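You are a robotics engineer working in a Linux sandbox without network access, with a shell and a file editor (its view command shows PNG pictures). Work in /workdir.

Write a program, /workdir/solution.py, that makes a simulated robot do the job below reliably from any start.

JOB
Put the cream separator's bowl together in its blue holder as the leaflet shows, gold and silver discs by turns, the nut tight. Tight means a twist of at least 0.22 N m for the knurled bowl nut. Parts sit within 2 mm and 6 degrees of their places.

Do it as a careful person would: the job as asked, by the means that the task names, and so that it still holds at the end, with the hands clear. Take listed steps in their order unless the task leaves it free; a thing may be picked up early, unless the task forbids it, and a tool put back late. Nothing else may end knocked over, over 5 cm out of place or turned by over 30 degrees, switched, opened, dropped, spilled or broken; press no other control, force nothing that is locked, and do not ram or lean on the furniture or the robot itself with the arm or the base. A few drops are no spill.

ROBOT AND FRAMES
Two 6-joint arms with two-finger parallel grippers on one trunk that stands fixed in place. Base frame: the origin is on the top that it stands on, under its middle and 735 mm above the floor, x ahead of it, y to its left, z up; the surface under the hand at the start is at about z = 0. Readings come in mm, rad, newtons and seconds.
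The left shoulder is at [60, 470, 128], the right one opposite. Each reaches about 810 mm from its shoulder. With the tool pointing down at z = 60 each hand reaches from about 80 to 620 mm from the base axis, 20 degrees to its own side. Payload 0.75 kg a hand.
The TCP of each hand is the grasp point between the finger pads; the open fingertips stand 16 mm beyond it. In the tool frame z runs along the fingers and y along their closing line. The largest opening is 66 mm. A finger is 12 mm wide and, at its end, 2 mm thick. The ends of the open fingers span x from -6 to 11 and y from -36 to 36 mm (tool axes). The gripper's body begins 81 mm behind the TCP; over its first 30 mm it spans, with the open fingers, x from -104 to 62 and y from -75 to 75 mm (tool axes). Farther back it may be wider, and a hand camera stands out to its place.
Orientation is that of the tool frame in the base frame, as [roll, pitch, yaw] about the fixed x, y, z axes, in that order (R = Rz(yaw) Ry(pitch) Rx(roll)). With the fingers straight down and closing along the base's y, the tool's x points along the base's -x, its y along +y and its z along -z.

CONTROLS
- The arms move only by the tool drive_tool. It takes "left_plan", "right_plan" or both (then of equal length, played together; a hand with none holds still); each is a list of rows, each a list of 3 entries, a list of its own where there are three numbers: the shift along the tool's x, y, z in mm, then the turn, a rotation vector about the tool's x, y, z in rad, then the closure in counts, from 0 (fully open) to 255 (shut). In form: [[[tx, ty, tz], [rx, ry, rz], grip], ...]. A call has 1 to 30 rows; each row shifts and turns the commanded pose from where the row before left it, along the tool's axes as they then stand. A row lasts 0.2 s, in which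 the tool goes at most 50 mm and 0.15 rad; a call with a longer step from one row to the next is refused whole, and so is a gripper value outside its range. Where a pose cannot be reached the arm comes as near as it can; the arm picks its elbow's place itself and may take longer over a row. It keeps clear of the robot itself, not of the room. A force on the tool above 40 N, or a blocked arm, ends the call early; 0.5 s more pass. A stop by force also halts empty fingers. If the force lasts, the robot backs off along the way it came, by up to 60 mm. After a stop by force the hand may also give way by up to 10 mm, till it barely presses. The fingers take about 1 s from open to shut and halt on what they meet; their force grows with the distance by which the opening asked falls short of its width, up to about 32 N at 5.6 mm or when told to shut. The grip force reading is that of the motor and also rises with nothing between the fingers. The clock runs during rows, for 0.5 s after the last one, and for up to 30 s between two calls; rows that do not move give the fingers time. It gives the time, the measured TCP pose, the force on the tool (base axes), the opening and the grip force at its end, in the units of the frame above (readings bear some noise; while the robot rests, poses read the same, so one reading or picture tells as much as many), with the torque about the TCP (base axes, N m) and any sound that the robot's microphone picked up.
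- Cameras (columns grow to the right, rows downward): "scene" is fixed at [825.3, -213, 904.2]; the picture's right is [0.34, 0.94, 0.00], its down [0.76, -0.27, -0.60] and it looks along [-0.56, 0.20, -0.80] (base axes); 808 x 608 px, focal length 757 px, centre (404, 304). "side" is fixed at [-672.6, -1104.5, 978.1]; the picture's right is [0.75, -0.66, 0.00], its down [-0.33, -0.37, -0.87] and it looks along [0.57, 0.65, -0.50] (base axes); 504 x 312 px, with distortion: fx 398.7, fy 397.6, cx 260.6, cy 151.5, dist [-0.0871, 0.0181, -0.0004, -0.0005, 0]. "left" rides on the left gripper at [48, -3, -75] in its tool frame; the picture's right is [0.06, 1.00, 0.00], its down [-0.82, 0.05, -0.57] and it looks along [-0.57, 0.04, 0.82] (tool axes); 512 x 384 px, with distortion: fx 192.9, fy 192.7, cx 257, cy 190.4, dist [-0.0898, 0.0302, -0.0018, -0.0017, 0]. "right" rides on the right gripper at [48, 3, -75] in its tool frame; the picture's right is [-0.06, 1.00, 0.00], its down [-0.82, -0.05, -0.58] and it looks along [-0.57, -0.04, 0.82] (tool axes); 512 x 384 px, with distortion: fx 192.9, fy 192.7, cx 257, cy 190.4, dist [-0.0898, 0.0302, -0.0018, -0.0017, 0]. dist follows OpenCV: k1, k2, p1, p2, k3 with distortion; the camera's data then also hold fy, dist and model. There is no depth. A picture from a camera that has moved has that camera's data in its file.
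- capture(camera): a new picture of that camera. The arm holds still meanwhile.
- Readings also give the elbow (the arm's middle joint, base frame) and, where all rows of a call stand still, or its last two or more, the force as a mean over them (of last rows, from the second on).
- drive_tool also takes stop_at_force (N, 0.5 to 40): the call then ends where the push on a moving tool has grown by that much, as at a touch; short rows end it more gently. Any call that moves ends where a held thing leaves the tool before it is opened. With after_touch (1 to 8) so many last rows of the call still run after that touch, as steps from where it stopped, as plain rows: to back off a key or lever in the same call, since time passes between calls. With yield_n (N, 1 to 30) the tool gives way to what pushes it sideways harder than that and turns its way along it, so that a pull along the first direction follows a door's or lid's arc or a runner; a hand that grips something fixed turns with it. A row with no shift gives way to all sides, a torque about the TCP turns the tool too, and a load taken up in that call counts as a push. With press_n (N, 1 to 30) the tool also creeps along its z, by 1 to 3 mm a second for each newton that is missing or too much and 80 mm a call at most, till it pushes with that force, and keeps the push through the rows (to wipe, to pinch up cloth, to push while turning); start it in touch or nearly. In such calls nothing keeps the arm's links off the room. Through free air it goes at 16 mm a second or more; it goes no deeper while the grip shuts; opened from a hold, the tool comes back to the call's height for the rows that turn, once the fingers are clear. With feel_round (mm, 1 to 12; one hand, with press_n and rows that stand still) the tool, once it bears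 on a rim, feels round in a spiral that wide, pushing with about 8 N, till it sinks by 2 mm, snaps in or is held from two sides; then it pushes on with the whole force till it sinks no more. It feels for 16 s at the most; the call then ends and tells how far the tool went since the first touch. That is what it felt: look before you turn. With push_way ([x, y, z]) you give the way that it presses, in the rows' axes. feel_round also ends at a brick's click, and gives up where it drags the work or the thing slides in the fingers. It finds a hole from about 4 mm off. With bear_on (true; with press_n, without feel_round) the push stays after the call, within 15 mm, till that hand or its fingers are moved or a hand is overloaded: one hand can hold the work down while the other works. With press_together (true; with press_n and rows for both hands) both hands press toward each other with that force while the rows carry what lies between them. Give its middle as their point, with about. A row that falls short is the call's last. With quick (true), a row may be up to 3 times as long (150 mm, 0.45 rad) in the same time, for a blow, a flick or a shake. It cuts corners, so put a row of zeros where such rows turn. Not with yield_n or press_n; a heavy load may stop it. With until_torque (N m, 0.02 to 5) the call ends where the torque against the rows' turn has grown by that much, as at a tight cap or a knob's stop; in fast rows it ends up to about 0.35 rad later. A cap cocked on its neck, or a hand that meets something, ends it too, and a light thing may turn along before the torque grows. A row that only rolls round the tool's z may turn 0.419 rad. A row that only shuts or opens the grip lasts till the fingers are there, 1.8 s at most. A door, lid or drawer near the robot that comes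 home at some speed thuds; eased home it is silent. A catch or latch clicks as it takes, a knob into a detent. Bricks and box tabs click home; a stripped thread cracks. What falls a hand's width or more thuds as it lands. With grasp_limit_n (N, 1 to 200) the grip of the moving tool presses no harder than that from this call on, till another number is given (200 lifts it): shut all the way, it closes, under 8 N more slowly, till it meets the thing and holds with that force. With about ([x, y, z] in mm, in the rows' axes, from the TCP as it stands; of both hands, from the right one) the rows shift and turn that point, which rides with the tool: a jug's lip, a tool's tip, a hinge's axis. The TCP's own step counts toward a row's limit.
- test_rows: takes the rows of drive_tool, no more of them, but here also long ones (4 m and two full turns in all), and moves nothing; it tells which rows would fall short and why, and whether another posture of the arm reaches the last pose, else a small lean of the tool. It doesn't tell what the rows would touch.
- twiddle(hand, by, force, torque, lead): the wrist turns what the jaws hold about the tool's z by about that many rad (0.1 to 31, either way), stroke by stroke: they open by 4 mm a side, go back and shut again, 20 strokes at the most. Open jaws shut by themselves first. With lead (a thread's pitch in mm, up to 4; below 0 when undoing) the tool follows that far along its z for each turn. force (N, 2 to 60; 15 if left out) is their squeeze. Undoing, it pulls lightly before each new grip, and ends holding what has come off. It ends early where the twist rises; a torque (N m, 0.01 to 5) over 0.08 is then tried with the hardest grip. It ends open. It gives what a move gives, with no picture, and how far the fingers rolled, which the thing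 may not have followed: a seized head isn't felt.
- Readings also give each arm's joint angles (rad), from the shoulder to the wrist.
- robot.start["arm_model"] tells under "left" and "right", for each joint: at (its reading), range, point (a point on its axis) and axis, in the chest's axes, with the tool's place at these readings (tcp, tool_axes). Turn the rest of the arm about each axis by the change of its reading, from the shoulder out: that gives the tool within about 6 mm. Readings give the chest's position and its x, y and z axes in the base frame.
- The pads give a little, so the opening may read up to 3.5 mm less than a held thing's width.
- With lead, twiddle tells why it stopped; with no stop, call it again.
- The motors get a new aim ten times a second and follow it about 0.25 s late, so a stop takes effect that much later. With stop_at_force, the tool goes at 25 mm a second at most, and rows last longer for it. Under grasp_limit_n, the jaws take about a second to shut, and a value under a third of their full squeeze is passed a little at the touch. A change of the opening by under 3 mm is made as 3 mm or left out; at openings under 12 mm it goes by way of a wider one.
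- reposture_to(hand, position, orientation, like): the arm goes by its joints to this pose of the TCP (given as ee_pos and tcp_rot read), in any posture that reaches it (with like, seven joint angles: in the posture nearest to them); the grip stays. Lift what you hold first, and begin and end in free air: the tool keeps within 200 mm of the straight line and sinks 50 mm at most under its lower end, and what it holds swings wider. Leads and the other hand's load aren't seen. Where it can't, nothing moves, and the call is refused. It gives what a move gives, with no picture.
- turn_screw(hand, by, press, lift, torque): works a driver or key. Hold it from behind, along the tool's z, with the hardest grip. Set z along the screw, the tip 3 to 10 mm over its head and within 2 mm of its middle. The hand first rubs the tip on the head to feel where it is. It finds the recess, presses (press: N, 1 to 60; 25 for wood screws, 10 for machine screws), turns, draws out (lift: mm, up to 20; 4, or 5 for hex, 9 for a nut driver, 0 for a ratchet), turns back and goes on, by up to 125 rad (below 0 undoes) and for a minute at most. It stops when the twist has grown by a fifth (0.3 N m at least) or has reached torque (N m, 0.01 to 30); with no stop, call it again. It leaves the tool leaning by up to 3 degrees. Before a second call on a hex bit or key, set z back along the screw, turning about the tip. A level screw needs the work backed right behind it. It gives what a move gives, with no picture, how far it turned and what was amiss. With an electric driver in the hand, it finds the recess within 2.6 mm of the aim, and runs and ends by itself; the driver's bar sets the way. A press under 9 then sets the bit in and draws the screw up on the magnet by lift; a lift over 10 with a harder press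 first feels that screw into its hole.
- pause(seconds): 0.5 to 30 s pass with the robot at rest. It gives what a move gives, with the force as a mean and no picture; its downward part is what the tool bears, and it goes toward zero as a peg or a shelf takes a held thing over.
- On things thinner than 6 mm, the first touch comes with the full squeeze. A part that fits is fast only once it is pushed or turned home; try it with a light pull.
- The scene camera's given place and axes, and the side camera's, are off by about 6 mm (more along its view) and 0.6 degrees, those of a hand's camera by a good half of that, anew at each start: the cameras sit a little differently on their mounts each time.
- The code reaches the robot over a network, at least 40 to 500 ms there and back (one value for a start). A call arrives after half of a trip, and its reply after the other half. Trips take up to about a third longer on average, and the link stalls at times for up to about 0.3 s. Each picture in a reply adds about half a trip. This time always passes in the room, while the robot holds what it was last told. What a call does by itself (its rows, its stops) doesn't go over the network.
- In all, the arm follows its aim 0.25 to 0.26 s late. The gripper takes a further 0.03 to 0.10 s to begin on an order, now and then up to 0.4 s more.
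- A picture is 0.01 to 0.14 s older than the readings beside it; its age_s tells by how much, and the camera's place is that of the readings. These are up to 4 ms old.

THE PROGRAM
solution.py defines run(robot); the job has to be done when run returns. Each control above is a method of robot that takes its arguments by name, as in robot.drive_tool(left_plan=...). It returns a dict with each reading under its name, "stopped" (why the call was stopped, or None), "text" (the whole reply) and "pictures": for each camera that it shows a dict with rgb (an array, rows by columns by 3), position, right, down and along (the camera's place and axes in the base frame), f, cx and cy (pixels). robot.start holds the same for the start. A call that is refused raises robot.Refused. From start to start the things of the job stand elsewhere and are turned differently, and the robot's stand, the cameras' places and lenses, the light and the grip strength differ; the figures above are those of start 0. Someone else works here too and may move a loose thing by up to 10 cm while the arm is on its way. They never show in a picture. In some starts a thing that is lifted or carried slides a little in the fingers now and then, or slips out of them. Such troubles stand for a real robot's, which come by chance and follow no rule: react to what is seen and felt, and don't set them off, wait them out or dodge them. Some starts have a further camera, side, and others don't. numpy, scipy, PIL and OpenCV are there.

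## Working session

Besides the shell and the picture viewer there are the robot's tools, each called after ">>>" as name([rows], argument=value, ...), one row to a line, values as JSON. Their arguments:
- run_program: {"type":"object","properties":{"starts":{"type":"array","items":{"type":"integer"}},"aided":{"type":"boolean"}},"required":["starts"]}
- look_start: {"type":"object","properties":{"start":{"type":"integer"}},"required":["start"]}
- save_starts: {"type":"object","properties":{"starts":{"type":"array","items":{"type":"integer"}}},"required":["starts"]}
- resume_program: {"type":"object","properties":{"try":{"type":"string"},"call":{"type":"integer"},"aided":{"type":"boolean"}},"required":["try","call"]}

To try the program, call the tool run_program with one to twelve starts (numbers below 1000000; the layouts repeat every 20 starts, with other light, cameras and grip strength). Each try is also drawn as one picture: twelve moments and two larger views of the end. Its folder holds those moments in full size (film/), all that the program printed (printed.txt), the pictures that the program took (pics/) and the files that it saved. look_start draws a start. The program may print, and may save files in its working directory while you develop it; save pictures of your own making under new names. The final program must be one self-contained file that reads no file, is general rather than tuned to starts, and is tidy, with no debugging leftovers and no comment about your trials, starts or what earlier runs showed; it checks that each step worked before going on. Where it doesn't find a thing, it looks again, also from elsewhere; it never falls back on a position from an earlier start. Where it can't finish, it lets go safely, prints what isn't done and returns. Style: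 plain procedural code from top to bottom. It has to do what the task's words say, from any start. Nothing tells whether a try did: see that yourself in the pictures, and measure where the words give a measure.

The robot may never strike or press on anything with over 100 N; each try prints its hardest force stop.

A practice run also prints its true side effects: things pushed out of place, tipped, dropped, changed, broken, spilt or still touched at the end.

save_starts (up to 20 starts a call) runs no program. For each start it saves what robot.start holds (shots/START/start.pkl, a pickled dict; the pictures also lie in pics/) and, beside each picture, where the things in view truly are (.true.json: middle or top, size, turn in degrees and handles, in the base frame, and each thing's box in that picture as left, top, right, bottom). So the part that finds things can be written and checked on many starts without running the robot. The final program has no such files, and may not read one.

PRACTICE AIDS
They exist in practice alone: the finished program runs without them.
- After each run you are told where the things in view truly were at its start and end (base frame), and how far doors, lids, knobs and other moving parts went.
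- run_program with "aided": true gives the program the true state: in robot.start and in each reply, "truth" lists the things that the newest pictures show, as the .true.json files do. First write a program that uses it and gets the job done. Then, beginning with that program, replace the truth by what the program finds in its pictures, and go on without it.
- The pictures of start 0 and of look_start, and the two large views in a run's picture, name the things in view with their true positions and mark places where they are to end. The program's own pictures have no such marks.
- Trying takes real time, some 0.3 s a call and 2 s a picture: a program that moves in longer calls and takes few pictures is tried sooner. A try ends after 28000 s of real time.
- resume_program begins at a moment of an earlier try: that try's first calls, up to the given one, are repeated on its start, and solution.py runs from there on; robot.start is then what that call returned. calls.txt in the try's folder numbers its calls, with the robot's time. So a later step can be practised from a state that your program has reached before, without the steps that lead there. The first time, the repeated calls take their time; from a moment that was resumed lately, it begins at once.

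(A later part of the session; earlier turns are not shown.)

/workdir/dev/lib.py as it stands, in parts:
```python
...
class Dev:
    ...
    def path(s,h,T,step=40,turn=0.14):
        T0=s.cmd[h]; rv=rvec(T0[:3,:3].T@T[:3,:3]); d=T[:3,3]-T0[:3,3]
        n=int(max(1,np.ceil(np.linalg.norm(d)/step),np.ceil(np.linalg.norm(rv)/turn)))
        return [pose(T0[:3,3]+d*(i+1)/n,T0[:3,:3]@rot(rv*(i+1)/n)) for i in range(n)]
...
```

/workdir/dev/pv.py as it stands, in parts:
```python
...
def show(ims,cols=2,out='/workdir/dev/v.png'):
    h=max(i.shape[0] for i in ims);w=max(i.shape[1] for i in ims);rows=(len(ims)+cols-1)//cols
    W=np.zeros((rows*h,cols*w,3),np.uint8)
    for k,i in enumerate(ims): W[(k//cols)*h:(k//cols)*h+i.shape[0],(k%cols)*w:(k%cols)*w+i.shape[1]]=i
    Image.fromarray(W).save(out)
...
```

```bash
cd /workdir; sed -n 1250,1866p solution.py
```

```text
    return frame[:3, 2] if lean_of(frame) < TOPPLED else UP


def hover_height(kind):
    return max(45.0, height_of(kind) - GRIPS[kind][0] + 30)


def strain(arm, hands):
    """A cost for how nearly these poses stretch the arm out; infinite if one is out of reach."""
    postures = [posture_for(arm, hand) for hand in hands]
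    if any(q is None for q in postures):
        return np.inf
    return max(3 * max(0, 1.0 - q[2]) ** 2 + 3 * max(0, 0.5 - abs(q[4])) for q in postures)


def seat_strain(arm, kind, tilt):
    top = pose((SOCKET_TOP - FOOT_HEIGHT + ENTRIES[kind][0] + (15 if kind == "nut" else 40)) * UP)
    rolls = (-0.8, 0.8) if kind == "spindle" else (0.0,)
    return strain(arm, [grip_pose(GRIPS[kind], top, heading_to(arm, np.zeros(3)) + roll, tilt) for roll in rolls])


def upright_arm(cell):
    """The arm that best reaches the bowl with its fingers straight down."""
    return min(cell["arms"], key=lambda arm: seat_strain(arm, "nut", 0.0))


def ways_to_grip(part, frame, choices):
    """From choices of (cost, arm, tilt), the (cost, arm, heading, tilt) that suit the way a part lies."""
    on_rails = part["kind"] == "ring" and is_over(RAILS, frame[:3, 3])
    for cost, arm, tilt in choices:
        ahead = heading_to(arm, frame[:3, 3])
        for heading in np.arange(-16, 16) * np.pi / 16:
            axes = frame[:3, :3] @ hand_axes(heading, tilt)
            slant = abs(axes[2, 1]) if lean_of(frame) > TOPPLED else 0.0
            along_rails = abs(wrapped(heading_of(axes) - np.pi / 2, np.pi)) < 0.1
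            if cost < np.inf and slant < 0.3 and axes[2, 2] < -0.5 and (along_rails or not on_rails):
                yield cost + slant + 0.1 * abs(wrapped(heading_of(axes) - ahead)), arm, heading, tilt


def is_covered(cell, part, frame):
    """Whether lifting a part from this frame would upset a loose one whose rim overhangs it."""
    middle = middle_of(part["kind"], frame)
    for other in cell["parts"]:
        way = middle_of(other["kind"], other["frame"]) - middle
        overhangs = way[2] > 8 and norm(way[:2]) < radius_of(other["kind"]) + radius_of(part["kind"]) - 1
        if overhangs and "disc" in other["kind"] and other is not part and not other["seated"]:
            return True
    return False


def best_grip(cell, part, frame, choices):
    """The best way to take a part at this frame, from choices of (cost, arm, tilt): arm, heading and tilt."""
    if is_covered(cell, part, frame):
        return None
    kind, points, toppled = part["kind"], obstacles(cell, part), lean_of(frame) > TOPPLED
    least, best = np.inf, None
    for cost, arm, heading, tilt in sorted(ways_to_grip(part, frame, choices), key=lambda way: way[0]):
        hand = grip_pose(grip_of(kind, frame), frame, heading, tilt)
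        hands = [pose(share * hover_height(kind) * way_out(frame)) @ hand for share in (0, 0.5, 1)]
        if cost >= least or toppled and floor_gap(hand_corners(hand, FULL_OPENING)) < 1.5:
            continue
        room = min(room_for(one, FULL_OPENING, points) for one in hands)
        cost += 0.1 * max(0, 12 - room) + strain(arm, hands[::2]) if room > 3.5 else np.inf
        if cost < least and (not toppled or route(arm, hands[-1])):
            least, best = cost, (arm, heading, tilt)
    return best


def plan_grip(cell, part, frame):
    """A grip with which the same arm can also set the part on."""
    tilts = np.arange(0, MOST_TILTS.get(part["kind"], 0.65), 0.08)
    return best_grip(cell, part, frame, [(tilt + seat_strain(arm, part["kind"], tilt), arm, tilt)
                                         for arm in cell["arms"] for tilt in tilts])


def any_grip(cell, part):
    """A grip with which the part can be put elsewhere, as nearly upright as may be."""
    tilts = span(np.pi, 0.08) if lean_of(part["frame"]) > TOPPLED else np.arange(0, 0.65, 0.08)
    choices = [(2 * abs(tilt) + 0.3 * (tilt < 0), arm, tilt) for arm in cell["arms"] for tilt in tilts]
    return best_grip(cell, part, part["frame"], choices)


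def turning_grip(cell, part, frame):
    """A grip from the side, with which a part that is upside down can be turned over."""
    return best_grip(cell, part, frame, [(0.0, arm, sign * tilt) for arm in cell["arms"] for tilt in TURNING_TILTS
                                         for sign in (-1, 1)])


def part_in_the_way(cell, part):
    """A loose neighbour that keeps the hands from a part, or None."""
    others = sorted((other for other in cell["parts"] if other is not part),
                    key=lambda other: np.inf if other["seated"] else norm((other["frame"] - part["frame"])[:2, 3]))
    for count, other in enumerate(others[:4], 1):
        if not other["seated"] and any_grip(dict(cell, parts=others[count:]), part):
            return other
    return None


# ---------------------------------------------------------------- taking parts

def fit_in_hand(pic, hand, part, width, things):
    """Fits the held part, which may have slid or swung between the pads. The ring is squashed by them."""
    kind = part["kind"]
    squash = np.diag([1, (width + PAD_GIVE) / (2 * radius_of(kind)) if kind == "ring" else 1, 1, 1])
    guess = hand @ part["in hand"] @ squash
    fits = [fit_part([pic], kind, guess, things, 0.4, 0.008, (3, 2, 1.5, 1.5)),
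            fit_part([pic], kind, guess, things, 3.0, 0.1, (8, 6, 4, 3, 2, 1.5, 1.5))]
    if plainest(fits)[1] < 0.7:
        pads = hand @ pose([part["grip"][2], 0, part["grip"][3]])
        for swing in span(0.2 if kind == "ring" else 1.2, 0.2):
            swung = pads @ pose(np.zeros(3), turn([0, swing, 0])) @ inv(pads) @ guess
            frames = shifted(swung, grid(span(10, 1.5), [0.0], span(18, 1.5)) @ hand[:3, :3].T)
            totals, _ = scan(pic, part_edges(kind, swung, pic["pose"][:3, 3]), frames, 1.5)
            frame, support = fit_part([pic], kind, frames[totals.argmax()], things, 2.0, 0.1)
            fits.append((frame, support - 0.08 - 0.1 * abs(swing)))
    frame, support = plainest(fits)
    return frame @ inv(squash), support


def check_hold(cell, arm):
    """Looks, and measures how the held part sits in the hand."""
    part, pic = arm["held"], look(cell, arm)
    hand = pic["pose"] @ inv(arm["lens"])
    frame, support = fit_in_hand(pic, hand, part, arm["width"], things_in(cell, part))
    if support > 0.5:
        part["frame"], part["in hand"] = frame, inv(hand) @ frame


def pick_up(cell, part, arm, heading, tilt):
    kind, up = part["kind"], way_out(part["frame"])
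    height, width, _, _, squeeze = part["grip"] = grip_of(kind, part["frame"])

    def over(distance):
        return pose(distance * up) @ grip_pose(part["grip"], part["frame"], heading, tilt)

    def way():
        return over(0)[:3, 3] - hand_at(arm)[:3, 3]

    rest(cell, other_arm(cell, arm))
    travel(cell, arm, over(hover_height(kind)))
    pics = [look(cell, arm)]
    if not measure(cell, part, pics, 5.0):
        raise forget(cell, part, "is not where it was")
    for last_try in (False, False, True):
        move(cell, arm, over(hover_height(kind) - 22), 8.0)
        pics.append(look(cell, arm))
        if not measure(cell, part, [pics[0], pics[-1]], 1.5):
            raise forget(cell, part, "is not where it was")
        sink(cell, arm, way, up, 4.0)
        if norm(way()) > 5:
            raise forget(cell, part, "could not be reached")
        if kind != "disc" or last_try:
            break
        # A finger that meets a disc too early levers it off its peg, so the aim is checked with the fingers near.
        open_to(cell, arm, width + 8)
        if abs(way() @ hand_at(arm)[:3, 1]) < 1.6 and norm(way()) < 3.6:
            break
        open_to(cell, arm, FULL_OPENING)
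        move(cell, arm, over(hover_height(kind) - 10), 8.0)
    open_to(cell, arm, 0.0, grasp_limit_n=squeeze)
    in_hand = inv(hand_at(arm)) @ part["frame"] @ pose(np.zeros(3), turn(heading * UP))
    part["in hand"] = pose([0, -carry(in_hand, height * UP)[1], 0]) @ in_hand
    arm["held"] = part
    move(cell, arm, pose(25 * up) @ hand_at(arm), 5.0)
    check_hold(cell, arm)


def hand_for(part, frame, heading, pitch=1e-6):
    """The hand's pose that holds the part at this frame, turned about its axis by steps of pitch to the heading."""
    swing = wrapped(heading - heading_of(frame @ inv(part["in hand"])))
    return frame @ pose(np.zeros(3), turn((swing - wrapped(swing, pitch)) * UP)) @ inv(part["in hand"])


def way_to(arm, frame):
    """How far the mouth of the held part's bore is from where this frame has it."""
    mouth = MOUTHS.get(arm["held"]["kind"], 0.0) * UP
    return carry(frame, mouth) - carry(hand_at(arm) @ arm["held"]["in hand"], mouth)


def stand_back(cell, arm):
    open_to(cell, arm, FULL_OPENING)
    move(cell, arm, within_reach(arm, raised(hand_at(arm), 25)), 6.0)


def let_go(cell, arm):
    part = arm["held"]
    part["frame"] = hand_at(arm) @ part["in hand"]
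    arm["held"] = None
    stand_back(cell, arm)


def free_spots(cell, part, points):
    """The spots on the board where a part has room, first those between the arms."""
    middle = np.array([-115, np.mean([shoulder_of(arm)[1] for arm in cell["arms"]]), BOARD_TOP])
    radius = radius_of(part["kind"])
    for spot in sorted(middle + grid(np.arange(0, 230, 15.0), span(360, 20), [0.0]), key=lambda s: norm(s - middle)):
        on_board = np.all(np.abs(spot[:2] - BOARD_MIDDLE) < BOARD_HALF - radius - 5)
        beside_holder = np.any(np.abs(spot[:2]) > HOLDER_BLOCKS[0][:2])
        if on_board and beside_holder and norm(points[:, :2] - spot[:2], axis=1).min() > radius + 18:
            yield spot


def grounded(part, hand):
    """The pose to which the hand can be lowered with its part, and how far the part falls from there."""
    gap = floor_gap(carry(hand @ part["in hand"], skin(part["kind"])))
    descent = min(gap, floor_gap(hand_corners(hand, FULL_OPENING)) - 2)
    return raised(hand, -descent), gap - descent


def leaning_over(part, spot, heading, lean):
    """A pose of the hand that has the part over a spot, and leaning by so much to spare the hand a tilt."""
    hand = hand_for(part, pose(spot), heading)
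    hand = hand @ pose(np.zeros(3), turn([0, -np.sign(part["in hand"][0, 2]) * lean, 0]))
    return pose(spot - middle_of(part["kind"], hand @ part["in hand"])) @ hand


def plan_release(cell, arm):
    """The hand's pose for putting the held part down where it can be taken up again to be set on.

    A part that cannot be held upright there is let go so near upright that it tips that way by itself.
    Failing that it is put down upside down, where there is room for a better grip.
    """
    part = arm["held"]
    points = obstacles(cell, part)
    for lean in RELEASE_LEANS + (np.pi,):
        for spot in free_spots(cell, part, points):
            ways = []
            for roll in (0, 0.5, -0.5, 1, -1, 1.5, -1.5):
                hand, fall = grounded(part, leaning_over(part, spot, heading_to(arm, spot) + roll, lean))
                hands = [raised(hand, height) for height in (0, 30, 60)]
                if fall < 28 and hand[2, 2] < -0.2 and min(room_for(one, FULL_OPENING, points) for one in hands) > 8:
                    ways.append((strain(arm, hands) + 0.1 * abs(roll), hand))
            cost, hand = min(ways, key=lambda way: way[0], default=(np.inf, None))
            if cost < np.inf and route(arm, raised(hand, 30)):
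                sunk = raised(hand, -0.5) @ part["in hand"]
                if turning_grip(cell, part, sunk) if lean == np.pi else plan_grip(cell, part, pose(spot)):
                    return hand
    raise Trouble(f"there is no room to put the {part['name']} down")


def put_down(cell, arm):
    """Puts the held part on a free spot of the board, planning anew if it swings in the fingers on the way."""
    part = arm["held"]
    for _ in range(3):
        hand = plan_release(cell, arm)
        axis = (hand @ part["in hand"])[:3, 2]
        travel(cell, arm, raised(hand, 30))
        check_hold(cell, arm)
        if part["frame"][:3, 2] @ axis > np.cos(0.12):
            break
    goal = grounded(part, pose(hand[:3, 3], hand_at(arm)[:3, :3]))[0]
    sink(cell, arm, lambda: goal[:3, 3] - hand_at(arm)[:3, 3], UP, 4.0, 2.0)
    let_go(cell, arm)
    if lean_of(part["frame"]) > 0.15:
        forget(cell, part, "has tipped")
    part["frame"] = levelled(pose([0, 0, BOARD_TOP - part["frame"][2, 3]]) @ part["frame"])


def fetch(cell, name):
    """Takes a part up, and gives the arm that holds it.

    If no arm can both take it and set it on, it is first put elsewhere, or a part that stands in the way is.
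    """
    for arm in cell["arms"]:
        if arm["held"]:
            put_down(cell, arm)
    for _ in range(6):
        part = seek(cell, name)
        grip = plan_grip(cell, part, part["frame"])
        if grip:
            pick_up(cell, part, *grip)
            return grip[0]
        other = part if any_grip(cell, part) else part_in_the_way(cell, part)
        grip = other and any_grip(cell, other)
        if not grip:
            break
        pick_up(cell, other, *grip)
        put_down(cell, grip[0])
    raise forget(cell, part, "is out of reach")


# ---------------------------------------------------------------- the spindle's square foot

def foot_edges(frame, eye):
    corners = FOOT_HALF * np.array([[1, 1, 0], [-1, 1, 0], [-1, -1, 0], [1, -1, 0]])
    outlines = [(FOOT_HALF - FOOT_CHAMFER, 0.0), (FOOT_HALF, FOOT_CHAMFER), (FOOT_HALF, FOOT_HEIGHT)]
    edges = np.vstack([line(corner + FOOT_CHAMFER * UP, corner + FOOT_HEIGHT * UP, 1.0) for corner in corners]
                      + [rectangle(half, half, height, 1.5) for half, height in outlines])
    points, eye = edges[:, :3] - (FOOT_CHAMFER + 0.05) * UP, carry(inv(frame), eye) - FOOT_CHAMFER * UP
    return edges[~block_hides((FOOT_HALF, FOOT_HALF, FOOT_HEIGHT), points, eye)]


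def show_part(cell, arm, roll):
    """Holds the part up, its underside leaning toward the other hand, and gives that hand's picture of it."""
    part, other = arm["held"], other_arm(cell, arm)
    place = np.array([-70, (shoulder_of(arm)[1] + shoulder_of(other)[1]) / 2, 205])
    heading = heading_to(other, place)
    frame = pose(place, turn(turn(heading * UP) @ [0, 0.55, 0]))
    travel(cell, arm, within_reach(arm, hand_for(part, frame, heading_to(arm, place) + roll)))
    check_hold(cell, arm)
    axes = hand_axes(heading, 0.68)
    eye = part["frame"][:3, 3] - turn(heading * UP) @ [145, 0, 25]
    travel(cell, other, pose(eye - axes @ other["lens"][:3, 3], axes))
    pic = look(cell, other)
    move(cell, other, pose(turn(heading * UP) @ [-70, 0, 0]) @ hand_at(other))
    return pic


def foot_turn(pic, guess):
    """How the spindle's foot is turned in this picture, and how well the picture bears that out."""
    frame, _ = fit_part([pic], "spindle", guess, [], 3.0, 0.01, (8, 6, 4, 3, 2, 1.5, 1.5))
    turns, spread = span(np.pi / 4, 0.02), np.array([0.8, 0.8, 0.8, 0.005, 0.005, 0.1])
    frames = [frame @ pose(np.zeros(3), turn(angle * UP)) for angle in turns]
    best = np.argmax([scan(pic, foot_edges(one, pic["pose"][:3, 3]), one[None], 0.5)[0][0] for one in frames])
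    u, _, support, _ = fit([pic], foot_edges, lambda v: frames[best] @ twist(v * spread), np.zeros(6), (3, 2, 1.5, 1))
    return turns[best] + u[5] * spread[5], support


def find_foot(cell, arm):
    """Finds how the held spindle's square foot is turned, from two views that agree."""
    part, found = arm["held"], []
    for roll in (-0.3, 0.3, 0.0, 0.6, -0.6):
        angle, support = foot_turn(show_part(cell, arm, roll), part["frame"])
        if support > 0.4:
            miss = min([wrapped(other - angle, np.pi / 2) for other in found], key=abs, default=np.inf)
            if abs(miss) < 0.06:
                part["in hand"] = part["in hand"] @ pose(np.zeros(3), turn((angle + miss / 2) * UP))
                return
            found.append(angle)
    raise Trouble("the spindle's foot could not be made out")


# ---------------------------------------------------------------- setting parts on

def lower(cell, arm, height, stride, slack):
    """Lowers the held part along the bowl's axis, and gives the height that it has come to."""
    goal = raised(cell["axis"], height)
    sink(cell, arm, lambda: way_to(arm, goal), UP, stride, slack)
    return height - way_to(arm, goal)[2]


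def line_up(cell, arm, roll, pitch=1e-6):
    """Brings the held part upright onto the bowl's axis, to just over the place where it meets its fit."""
    part, axis = arm["held"], cell["axis"]
    near, entry = ENTRIES[part["kind"]]
    heading = heading_to(arm, axis[:3, 3]) + roll
    rest(cell, other_arm(cell, arm))
    travel(cell, arm, within_reach(arm, hand_for(part, raised(axis, near + 40), heading, pitch)))
    check_hold(cell, arm)
    move(cell, arm, hand_for(part, raised(axis, near + 20), heading, pitch), 6.0)
    check_hold(cell, arm)
    lower(cell, arm, entry + 9, 6.0, 0.3)
    check_hold(cell, arm)
    if lean_of(part["frame"]) > (0.12 if part["kind"] == "ring" else 0.05):
        raise Trouble(f"the {part['name']} has slid in the fingers")
    lower(cell, arm, entry + 1, 2.0, 0.2)


def set_on(cell, arm, seat):
    """Lowers the held part to its seat. The ring is let go where the fingertips come near the flange."""
    part = arm["held"]
    kind, entry = part["kind"], ENTRIES[part["kind"]][1]
    if kind == "spindle":
        find_foot(cell, arm)
    if hand_corners(hand_for(part, raised(cell["axis"], seat), 0.0), FULL_OPENING)[:, 2].min() < SOCKET_TOP - 4:
        raise Trouble(f"the {part['name']} has swung too far in the fingers")
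    line_up(cell, arm, 0.0, np.pi / 2 if kind == "spindle" else 1e-6)
    lowest = seat + (3.5 if kind == "ring" else 0.5)
    if lower(cell, arm, max(lowest, entry - 8), 3.0, 0.5) > entry - 3:
        raise Trouble(f"the {part['name']} did not go on")
    lower(cell, arm, lowest, 5.0, 0.8)


def spread_ring(cell, arm):
    """Pushes a ring that has caught on the spindle's step off it, by opening the fingers inside it, crosswise."""
    rest(cell, other_arm(cell, arm))
    for roll in (-np.pi / 4, np.pi / 4):
        axes = hand_axes(heading_to(arm, np.zeros(3)) + roll, 0.0)
        goal = pose(carry(cell["axis"], SPINDLE_STEP * UP) - axes @ [2.5, 0, FINGERTIP], axes)
        if arm["width"] > 50:
            travel(cell, arm, raised(goal, 95))
        open_to(cell, arm, 28.0)
        for height in (50, 18):
            move(cell, arm, raised(goal, height), 8.0)
            look(cell, arm)
        sink(cell, arm, lambda: (raised(goal, -1.5) - hand_at(arm))[:3, 3], UP, 2.5)
        open_to(cell, arm, 47.0)
        move(cell, arm, raised(hand_at(arm), 30), 6.0)
    open_to(cell, arm, FULL_OPENING)


def sits_at(cell, part, pics, height):
    """Whether the pictures show this part, by shape and colour, upright on the axis at this height."""
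    kind, place = part["kind"], raised(cell["axis"], height)
    part["frame"] = place
    found = measure(cell, part, [red_only(pic) for pic in pics] if kind == "ring" else pics, 3.0)
    miss = carry(part["frame"], GRIPS[kind][0] * UP) - carry(place, GRIPS[kind][0] * UP)
    name = name_of(pics, kind, part["frame"], things_in(cell, part))
    in_place = norm(miss[:2]) < 3 and -3 < miss[2] < 2 and lean_of(part["frame"]) < (0.08 if kind == "nut" else 0.05)
    return found and part["support"] > 0.6 and name == part["name"] and in_place


def find_on_axis(cell, part, pics, lowest):
    """Looks for a part that has stuck on its way down."""
    kind, pivot = part["kind"], pose(MOUTHS.get(part["kind"], 0.0) * UP)
    leans = [pivot @ pose(np.zeros(3), turn(lean)) @ inv(pivot) for lean in grid(span(0.4, 0.08), span(0.4, 0.08), [0])]
    tries = []
    for height in np.arange(lowest, ENTRIES[kind][0] + 12, 2.5):
        place = raised(cell["axis"], height)
        scans = [scan(pic, part_edges(kind, place, pic["pose"][:3, 3]), place @ leans, 1.5) for pic in pics]
        totals, counts = np.sum(scans, axis=0)
        scores = totals / (counts + 20)
        tries.append((scores.max(), place @ leans[scores.argmax()]))
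    for _, frame in sorted(tries, key=lambda one: -one[0])[:4]:
        part["frame"] = frame
        if measure(cell, part, pics, 3.0) and name_of(pics, kind, part["frame"], things_in(cell, part)) == part["name"]:
            return True
    return False


def check_seat(cell, arm, part, height):
    """Sees that a part sits where it belongs, from more sides if the first picture leaves a doubt."""
    if not sits_at(cell, part, [look(cell, arm)], height):
        if part["kind"] == "ring" and part["support"] > 0.6:
            raise Trouble("the ring is not on its seat")
        pics = study_holder(cell, arm, max(0, height + height_of(part["kind"]) - 70))
        if not sits_at(cell, part, pics, height):
            if find_on_axis(cell, part, pics, height):
                raise Trouble(f"the {part['name']} is not on its seat")
            raise forget(cell, part, "is not on the bowl")
    if part["kind"] == "spindle":
        cell["axis"] = pose(np.r_[part["frame"][:2, 3] / 2, cell["axis"][2, 3]])
    part["frame"], part["seated"] = raised(cell["axis"], height), True


# ---------------------------------------------------------------- the nut

def roll_hand(cell, arm, angle, step, **options):
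    """Turns the hand about its fingers, clockwise from above. Gives the last reply."""
    count = 1 + int(abs(angle) / step)
    return play(cell, arm, [[[0, 0, 0], [0, 0, angle / count], arm["grip"]]] * count, **options)


def start_nut(cell, arm):
    """Sets the held nut on the spindle's tip and turns it onto the thread."""
    if abs(arm["held"]["in hand"][2, 2]) < np.cos(0.07) or norm(carry(arm["held"]["in hand"], 11 * UP)[:2]) > 3.5:
        put_down(cell, arm)
        raise Trouble("the nut sat askew in the fingers")
    line_up(cell, arm, STROKE / 2)
    if lower(cell, arm, THREAD_START - 5, 2.0, 0.5) > THREAD_START + 3:
        raise Trouble("the nut did not go on")
    roll_hand(cell, arm, STROKE, 0.18, until_torque=SNUG_TWIST)


def reach_for_nut(cell, arm, nut, seat):
    """Winds the wrist back and brings the open fingers round the nut on its thread."""
    place = raised(cell["axis"], seat)
    goal = grip_pose(GRIPS["nut"], raised(place, NUT_RISE), heading_to(arm, place[:3, 3]) + STROKE / 2, 0.0)
    goal[:2, 3] += NUT_OFFSET * turn(heading_of(goal) * UP)[:2, 0]
    if norm(goal[:3, 3] - hand_at(arm)[:3, 3]) < 14:
        roll_hand(cell, arm, wrapped(heading_of(hand_at(arm)) - heading_to(arm, place[:3, 3])) - STROKE / 2, 0.4)
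    else:
        move(cell, arm, raised(goal, 18), 8.0)
    for _ in range(4):
        if not measure(cell, nut, [look(cell, arm)], 3.0) or norm(nut["frame"][:2, 3] - place[:2, 3]) > 4:
            raise Trouble("the nut was not seen on its thread")
        aim = (goal + (nut["frame"] - place) / 2)[:3, 3]
        leeway = 3.5 + max(0, aim[2] - goal[2, 3])
        if hand_at(arm)[2, 3] > aim[2] + leeway:
            sink(cell, arm, lambda: aim - hand_at(arm)[:3, 3], UP, 3.0)
        way = aim - hand_at(arm)[:3, 3]
        if norm(way[:2]) < 2.2 and abs(way[2]) < leeway:
            return
        move(cell, arm, raised(goal, 18), 8.0)
    raise Trouble("the fingers did not come round the nut")


def grip_nut(cell, arm):
    open_to(cell, arm, 0.0, grasp_limit_n=200)
    if abs(arm["width"] - GRIPS["nut"][1]) > 3:
        raise Trouble("the fingers missed the nut")


def twist_after_step(cell, arm):
    return roll_hand(cell, arm, 0.059, 0.03)[arm["name"] + "_moment"][2]


def pull_tight(cell, arm):
    """Turns the snug nut on in small steps, and gives the twist that it has taken beyond the wrist's friction."""
    friction = np.mean([twist_after_step(cell, arm) for _ in range(3)][1:])
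    grip_nut(cell, arm)
    twists, width = [0.0], arm["width"]
    while len(twists) < 16:
        twists.append(twist_after_step(cell, arm) - friction)
        slipping = twists[-1] < max(twists) - 0.15 or abs(arm["width"] - width) > 1
        if slipping or np.mean(twists[-2:]) > AIMED_TWIST:
            break
    return np.convolve(twists, [0.5, 0.5]).max()


def tighten(cell, nut, seat):
    """Runs the nut down stroke by stroke and pulls it tight."""
    arm, snug = upright_arm(cell), False
    for _ in range(24):
        twist_taken = 0.0
        try:
            reach_for_nut(cell, arm, nut, seat)
            if snug and abs(nut["frame"][2, 3] - cell["axis"][2, 3] - seat) < 2:
                twist_taken, snug = pull_tight(cell, arm), False
            else:
                grip_nut(cell, arm)
                snug = bool(roll_hand(cell, arm, STROKE, 0.18, until_torque=SNUG_TWIST)["stopped"])
            open_to(cell, arm, NUT_CLEARANCE)
        except Trouble as trouble:
            print(f"Trying again: {trouble}.")
            stand_back(cell, arm)
        if twist_taken > TIGHT_TWIST + 0.05:
            stand_back(cell, arm)
            check_seat(cell, arm, nut, seat)
            return twist_taken
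    raise Trouble("the nut did not come tight")


# ---------------------------------------------------------------- the job

def start_afresh(cell, arm):
    """Puts down what the hand holds, so that it can be gripped anew; else opens the empty hand."""
    try:
        if arm["held"]:
            put_down(cell, arm)
    except Trouble as trouble:
        print(f"Trying again: {trouble}.")
    if arm["grip"] and not arm["held"]:
        open_to(cell, arm, FULL_OPENING)


def deliver(cell, arm, seat):
    """Sets the held part on and lets go. One that slips out over the bowl may have fallen into its place."""
    part = arm["held"]
    try:
        if part["name"] == "nut":
            start_nut(cell, arm)
        else:
            set_on(cell, arm, seat)
        let_go(cell, arm)
    except Trouble:
        if arm["held"] or norm(part["frame"][:2, 3]) > 25:
            raise
        cell["parts"].append(cell["lost"].pop())
        stand_back(cell, arm)


def add_part(cell, name, seat):
    """One step of the leaflet, tried again where something goes amiss. Gives the part."""
    for _ in range(7):
        carrier = next((arm for arm in cell["arms"] if arm["held"] and arm["held"]["name"] == name), None)
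        try:
            part = carrier["held"] if carrier else seek(cell, name)
            if name == "ring" and not carrier and norm(part["frame"][:2, 3]) < 11:
                arm = upright_arm(cell)
                spread_ring(cell, arm)
            else:
                arm = carrier or fetch(cell, name)
                part = arm["held"]
                deliver(cell, arm, seat)
            check_seat(cell, arm, part, THREAD_START - 1.5 if name == "nut" else seat)
            return part
        except Trouble as trouble:
            print(f"Trying again: {trouble}.")
        for arm in cell["arms"]:
            if carrier or not arm["held"]:
                start_afresh(cell, arm)
    raise Trouble(f"the {name} could not be set on")


def get_ready(cell):
    """Calibrates both arms and finds the parts."""
    for arm in cell["arms"]:
        get_bearings(cell, arm)
    sides = []
    for arm in cell["arms"]:
        rest(cell, other_arm(cell, arm))
        pics = study_holder(cell, arm, 0.0) + survey(cell, arm, SURVEYS[0])
        sides.append([dict(pic, pose=camera_at(arm, pic["q"], arm["errors"])) for pic in pics])
    for kind in MARKS:
        for pics in sides if "disc" in kind else sides[::-1]:
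            take_stock(cell, pics, kind)


def stand_clear(cell):
    """Puts down whatever a hand still holds, and takes both hands away."""
    for arm in sorted(cell["arms"], key=lambda arm: norm(hand_at(arm)[:2, 3])):
        try:
            if arm["held"]:
                put_down(cell, arm)
            if arm["grip"]:
                open_to(cell, arm, FULL_OPENING)
            if arm["sights"]:
                rest(cell, arm)
        except (Trouble, cell["robot"].Refused) as trouble:
            print(f"The {arm['name']} hand is not clear: {trouble}.")


def run(robot):
    cell = {"robot": robot, "arms": [make_arm(robot.start, name) for name in ("left", "right")],
            "axis": pose((SOCKET_TOP - FOOT_HEIGHT) * UP), "parts": [], "lost": [], "looked at": []}
    to_do = [f"set the {name} on" for name, _ in STEPS] + ["tighten the nut"]
    try:
        get_ready(cell)
        for name, seat in STEPS:
            part = add_part(cell, name, seat)
            to_do.pop(0)
        print(f"The bowl is together, and its nut has taken {tighten(cell, part, seat):.2f} N m.")
    except (Failure, robot.Refused) as trouble:
        print(f"Stopped: {trouble}. Not done: {', '.join(to_do)}.")
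    stand_clear(cell)
```

View /workdir/runs/041_start162/film.png

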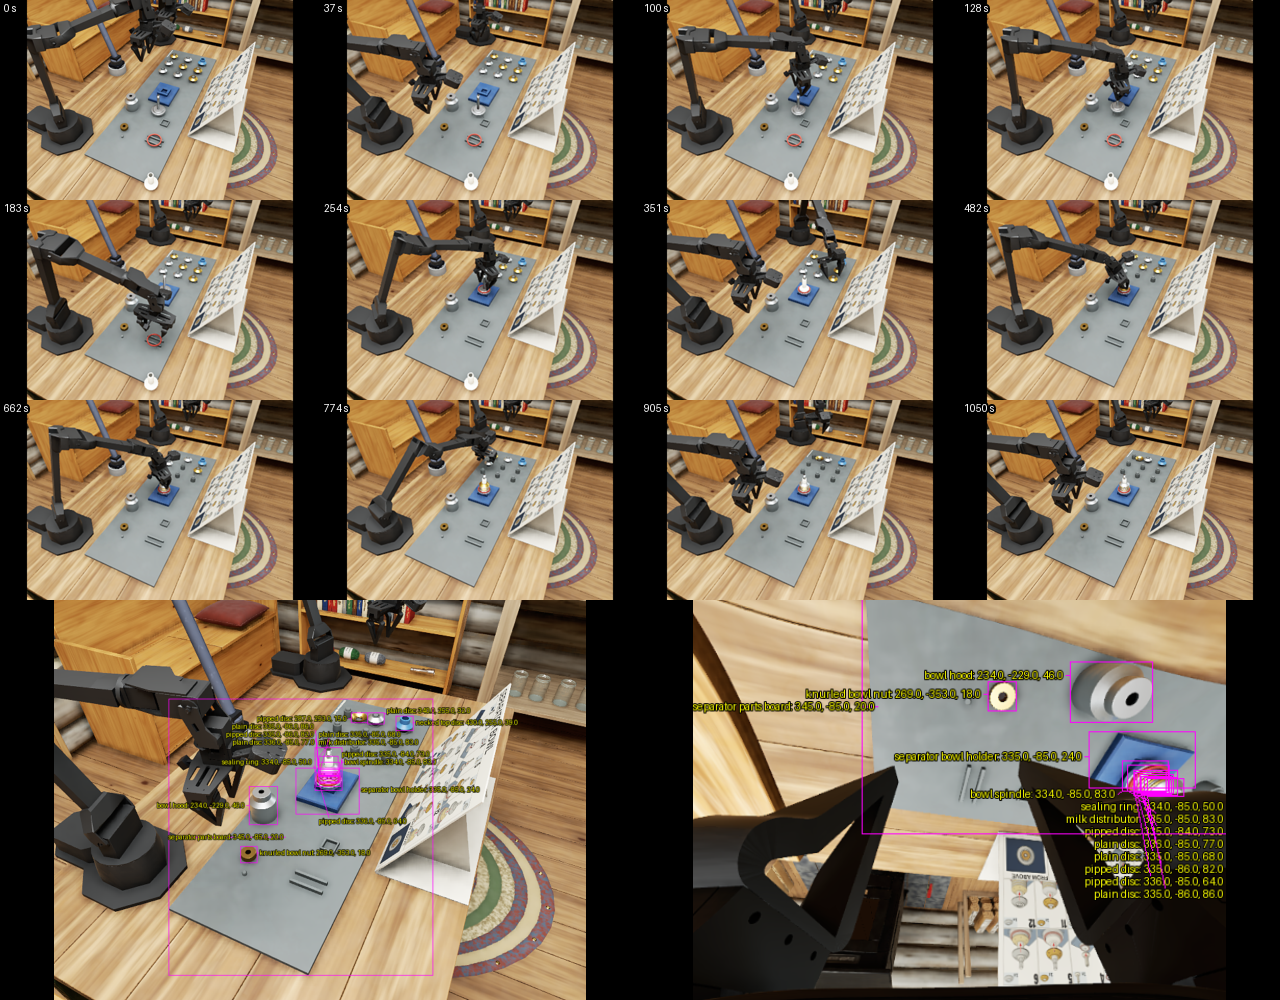

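```bash
cd /workdir; tail -90 runs/041_start162/calls.txt | cut -c1-150; ls runs/041_start162/pics/*.png | tail -60; cat dev/pv.py | head -40
```

```text
469 844.7 s drive_tool
470 848.5 s drive_tool
471 848.8 s capture
472 851.5 s drive_tool
473 851.7 s capture
474 853.6 s drive_tool
475 855.2 s drive_tool
476 856.8 s drive_tool
477 858.4 s drive_tool
478 860.0 s drive_tool
479 861.4 s drive_tool
480 864.0 s drive_tool
481 866.2 s drive_tool
482 868.8 s drive_tool
483 870.8 s drive_tool
484 871.1 s capture
485 873.0 s drive_tool
486 874.5 s drive_tool
487 876.2 s drive_tool
488 877.8 s drive_tool
489 879.3 s drive_tool
490 880.6 s drive_tool
491 883.3 s drive_tool
492 886.9 s drive_tool
493 889.7 s drive_tool
494 892.0 s pause
495 894.8 s drive_tool
496 898.1 s drive_tool
497 898.5 s capture
498 901.4 s drive_tool
499 901.7 s capture
500 904.7 s drive_tool
501 905.0 s capture
502 907.9 s drive_tool
503 908.2 s capture
504 918.4 s drive_tool
505 918.7 s capture
506 922.8 s drive_tool
507 923.1 s capture
508 926.0 s drive_tool
509 926.3 s capture
510 929.3 s drive_tool
511 929.6 s capture
512 932.5 s drive_tool
513 932.9 s capture
514 943.4 s drive_tool
515 943.6 s capture
516 947.7 s drive_tool
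517 948.0 s capture
518 950.9 s drive_tool
519 951.2 s capture
520 954.2 s drive_tool
521 954.5 s capture
522 957.5 s drive_tool
523 957.7 s capture
524 967.9 s drive_tool
525 968.1 s capture
526 972.3 s drive_tool
527 972.6 s capture
528 975.5 s drive_tool
529 975.8 s capture
530 978.8 s drive_tool
531 979.1 s capture
532 982.1 s drive_tool
533 982.3 s capture
534 993.5 s drive_tool
535 993.8 s capture
536 997.9 s drive_tool
537 998.1 s capture
538 1001.1 s drive_tool
539 1001.4 s capture
540 1004.4 s drive_tool
541 1004.7 s capture
542 1007.6 s drive_tool
543 1007.9 s capture
544 1018.7 s drive_tool
545 1019.0 s capture
546 1023.0 s drive_tool
547 1023.3 s capture
548 1026.2 s drive_tool
549 1026.5 s capture
550 1029.5 s drive_tool
551 1029.8 s capture
552 1032.8 s drive_tool
553 1033.1 s capture
554 1043.1 s drive_tool
555 1043.4 s capture
556 1045.8 s drive_tool
557 1046.0 s capture
558 1050.1 s drive_tool
runs/041_start162/pics/342_left.png
runs/041_start162/pics/344_left.png
runs/041_start162/pics/352_left.png
runs/041_start162/pics/373_left.png
runs/041_start162/pics/377_right.png
runs/041_start162/pics/379_right.png
runs/041_start162/pics/388_right.png
runs/041_start162/pics/390_right.png
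runs/041_start162/pics/392_right.png
runs/041_start162/pics/401_right.png
runs/041_start162/pics/420_right.png
runs/041_start162/pics/423_left.png
runs/041_start162/pics/425_left.png
runs/041_start162/pics/435_left.png
runs/041_start162/pics/446_left.png
runs/041_start162/pics/448_left.png
runs/041_start162/pics/450_left.png
runs/041_start162/pics/458_left.png
runs/041_start162/pics/472_left.png
runs/041_start162/pics/475_right.png
runs/041_start162/pics/477_right.png
runs/041_start162/pics/487_right.png
runs/041_start162/pics/489_right.png
runs/041_start162/pics/491_right.png
runs/041_start162/pics/499_right.png
runs/041_start162/pics/518_right.png
runs/041_start162/pics/521_left.png
runs/041_start162/pics/523_left.png
runs/041_start162/pics/535_left.png
runs/041_start162/pics/548_left.png
runs/041_start162/pics/550_left.png
runs/041_start162/pics/553_left.png
runs/041_start162/pics/555_left.png
runs/041_start162/pics/557_left.png
runs/041_start162/pics/559_left.png
runs/041_start162/pics/561_left.png
runs/041_start162/pics/563_left.png
runs/041_start162/pics/565_left.png
runs/041_start162/pics/567_left.png
runs/041_start162/pics/569_left.png
runs/041_start162/pics/571_left.png
runs/041_start162/pics/574_left.png
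runs/041_start162/pics/576_left.png
runs/041_start162/pics/578_left.png
runs/041_start162/pics/580_left.png
runs/041_start162/pics/582_left.png
runs/041_start162/pics/584_left.png
runs/041_start162/pics/586_left.png
runs/041_start162/pics/588_left.png
runs/041_start162/pics/590_left.png
runs/041_start162/pics/592_left.png
runs/041_start162/pics/594_left.png
runs/041_start162/pics/597_left.png
runs/041_start162/pics/599_left.png
runs/041_start162/pics/601_left.png
runs/041_start162/pics/603_left.png
runs/041_start162/pics/605_left.png
runs/041_start162/pics/607_left.png
runs/041_start162/pics/609_left.png
runs/041_start162/pics/611_left.png
import sys,pickle; sys.path.insert(0,'/workdir/dev')
from core import *
from PIL import Image
np.set_printoptions(precision=2,suppress=True,linewidth=200)
NAMES={'spindle':'bowl spindle','ring':'sealing ring','distributor':'milk distributor','hood':'bowl hood','nut':'knurled bowl nut','top disc':'necked top disc'}
def show(ims,cols=2,out='/workdir/dev/v.png'):
    h=max(i.shape[0] for i in ims);w=max(i.shape[1] for i in ims);rows=(len(ims)+cols-1)//cols
    W=np.zeros((rows*h,cols*w,3),np.uint8)
    for k,i in enumerate(ims): W[(k//cols)*h:(k//cols)*h+i.shape[0],(k%cols)*w:(k%cols)*w+i.shape[1]]=i
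    Image.fromarray(W).save(out)
def side_view(pic,base,half=40,z0=-5,z1=115,res=5,lines=True):
    # image on the vertical plane through the axis, facing the camera
    eye=pic['pose'][:3,3];d=eye-base;d[2]=0;d/=norm(d);r=np.cross(UP,d)
    u=np.arange(-half,half,1/res);z=np.arange(z1,z0,-1/res)
    P=base+u[None,:,None]*r+z[:,None,None]*UP
    uv=project(pic,carry(inv(pic['pose']),P)).astype(np.float32)
    im=cv2.remap(pic['rgb'],uv[...,0],uv[...,1],cv2.INTER_CUBIC)
    if lines:
        for zz in range(0,int(z1),10):
            for uu in range(-40,41,10): cv2.circle(im,(int((uu+half)*res),int((z1-zz)*res)),1,(255,0,0),-1)
    return im
def crop(pic,centre,size,n=400,edges=None,cols=None):
    c=carry(inv(pic['pose']),np.array(centre,float));px=project(pic,c);h=size*pic['f']/norm(c)*(norm(c)/c[2])**.7
    s=n/(2*h);M=np.array([[s,0,n/2-s*px[0]],[0,s,n/2-s*px[1]]])
    im=cv2.warpAffine(pic['rgb'],M,(n,n),flags=cv2.INTER_CUBIC)
    if edges is not None:
        for k,e in enumerate(edges):
            p,_,ok=in_picture(pic,*np.hsplit(carry_edges(inv(pic['pose']),e),2))
            for q in p[ok]: cv2.circle(im,tuple(np.round(M@np.r_[q,1]).astype(int)),1,[(255,0,0),(0,255,0),(0,255,255),(255,0,255)][k%4],-1)
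    return im
def base_of(st,H,kind):
    t=[t for t in st['truth'] if t['name']==NAMES[kind]][0]
    return np.r_[t['centre'][:2],t['foot_top_z'][0]]-H
```

```bash
cd /workdir; cat > /tmp/m.py <<'E'
import sys; sys.path.insert(0,'/workdir/dev')
from pv import *
run=sys.argv[1]
show([np.array(Image.open(f'/workdir/runs/{run}/pics/{n}.png').convert('RGB')) for n in sys.argv[2:]],3)
E
python3 /tmp/m.py 041_start162 521_left 523_left 535_left 548_left 550_left 553_left 555_left 557_left 559_left; cat runs/041_start162/pics/559_left.json
```

```text
{"position": [188.4, 349.0, 272.3], "right": [0.684, 0.7295, 0.0021], "down": [0.6043, -0.5682, 0.5586], "along": [0.4087, -0.3808, -0.8294], "f": 192.9, "cx": 257.0, "cy": 190.4, "fy": 192.7, "dist": [-0.0898, 0.0302, -0.0018, -0.0017, 0], "model": "radial", "age_s": 0.027}
```

View /workdir/dev/v.png

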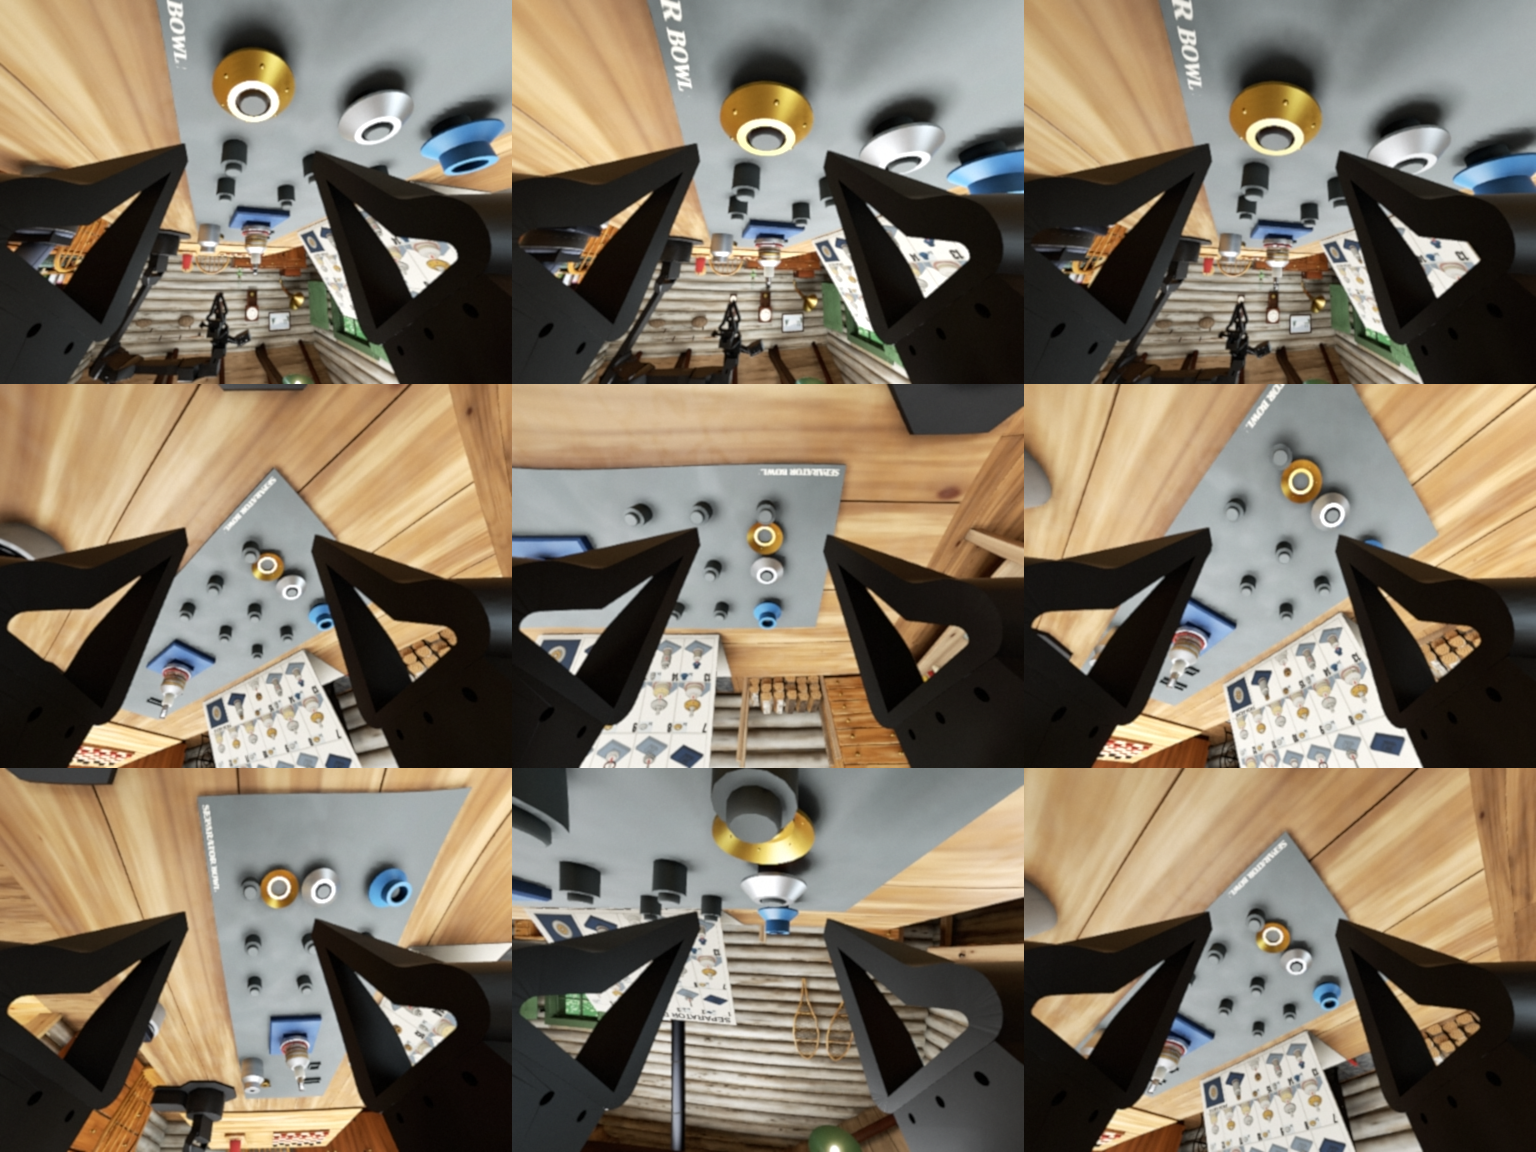

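```bash
cd /workdir; for s in 160 161 163 164 165 166 167 168 169; do echo "== $s"; cat runs/041_start$s/printed.txt; echo; tail -1 runs/041_start$s/calls.txt; done; python3 - <<'E'
import sys; sys.path.insert(0,'/workdir/dev')
from pv import *
ims=[]
for s in (160,161,163,164,165,166,167,168,169):
    im=Image.open(f'/workdir/runs/041_start{s}/film.png').convert('RGB')
    import os
    fs=sorted(os.listdir(f'/workdir/runs/041_start{s}/film'))
    print(fs[-4:])
    f=[x for x in fs if x.endswith('png') or x.endswith('jpg')]
    a=Image.open(f'/workdir/runs/041_start{s}/film/'+f[11]).convert('RGB')
    ims.append(np.array(a.resize((540,406))))
show(ims,3)
E
```

```text
== 160
The bowl is together, and its nut has taken 0.36 N m.

746 1295.6 s drive_tool
== 161
Trying again: the ring is not on its seat.
The bowl is together, and its nut has taken 0.32 N m.

785 1246.7 s drive_tool
== 163
Trying again: the distributor is not where it was.
The bowl is together, and its nut has taken 0.42 N m.

760 1473.3 s drive_tool
== 164
Trying again: the nut has slid in the fingers.
The bowl is together, and its nut has taken 0.36 N m.

802 1483.6 s drive_tool
== 165
Trying again: the silver disc is not where it was.
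Trying again: the silver disc could not be reached.
The bowl is together, and its nut has taken 0.37 N m.

793 1534.0 s drive_tool
== 166
Trying again: the hood is not where it was.
The bowl is together, and its nut has taken 0.36 N m.

786 1287.0 s drive_tool
== 167
Trying again: the silver disc could not be reached.
The bowl is together, and its nut has taken 0.38 N m.

730 1298.9 s drive_tool
== 168
The bowl is together, and its nut has taken 0.32 N m.

778 1357.1 s drive_tool
== 169
Trying again: the silver disc could not be reached.
Trying again: the gold disc is not on its seat.
The bowl is together, and its nut has taken 0.38 N m.

818 1310.5 s drive_tool
['08_807s.png', '09_995s.png', '10_1165s.png', '11_1296s.png']
['08_796s.png', '09_932s.png', '10_1093s.png', '11_1247s.png']
['08_887s.png', '09_1040s.png', '10_1280s.png', '11_1474s.png']
['08_896s.png', '09_1048s.png', '10_1301s.png', '11_1484s.png']
['08_919s.png', '09_1077s.png', '10_1325s.png', '11_1534s.png']
['08_808s.png', '09_948s.png', '10_1114s.png', '11_1287s.png']
['08_811s.png', '09_951s.png', '10_1115s.png', '11_1299s.png']
['08_832s.png', '09_973s.png', '10_1201s.png', '11_1357s.png']
['08_798s.png', '09_985s.png', '10_1156s.png', '11_1310s.png']
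```

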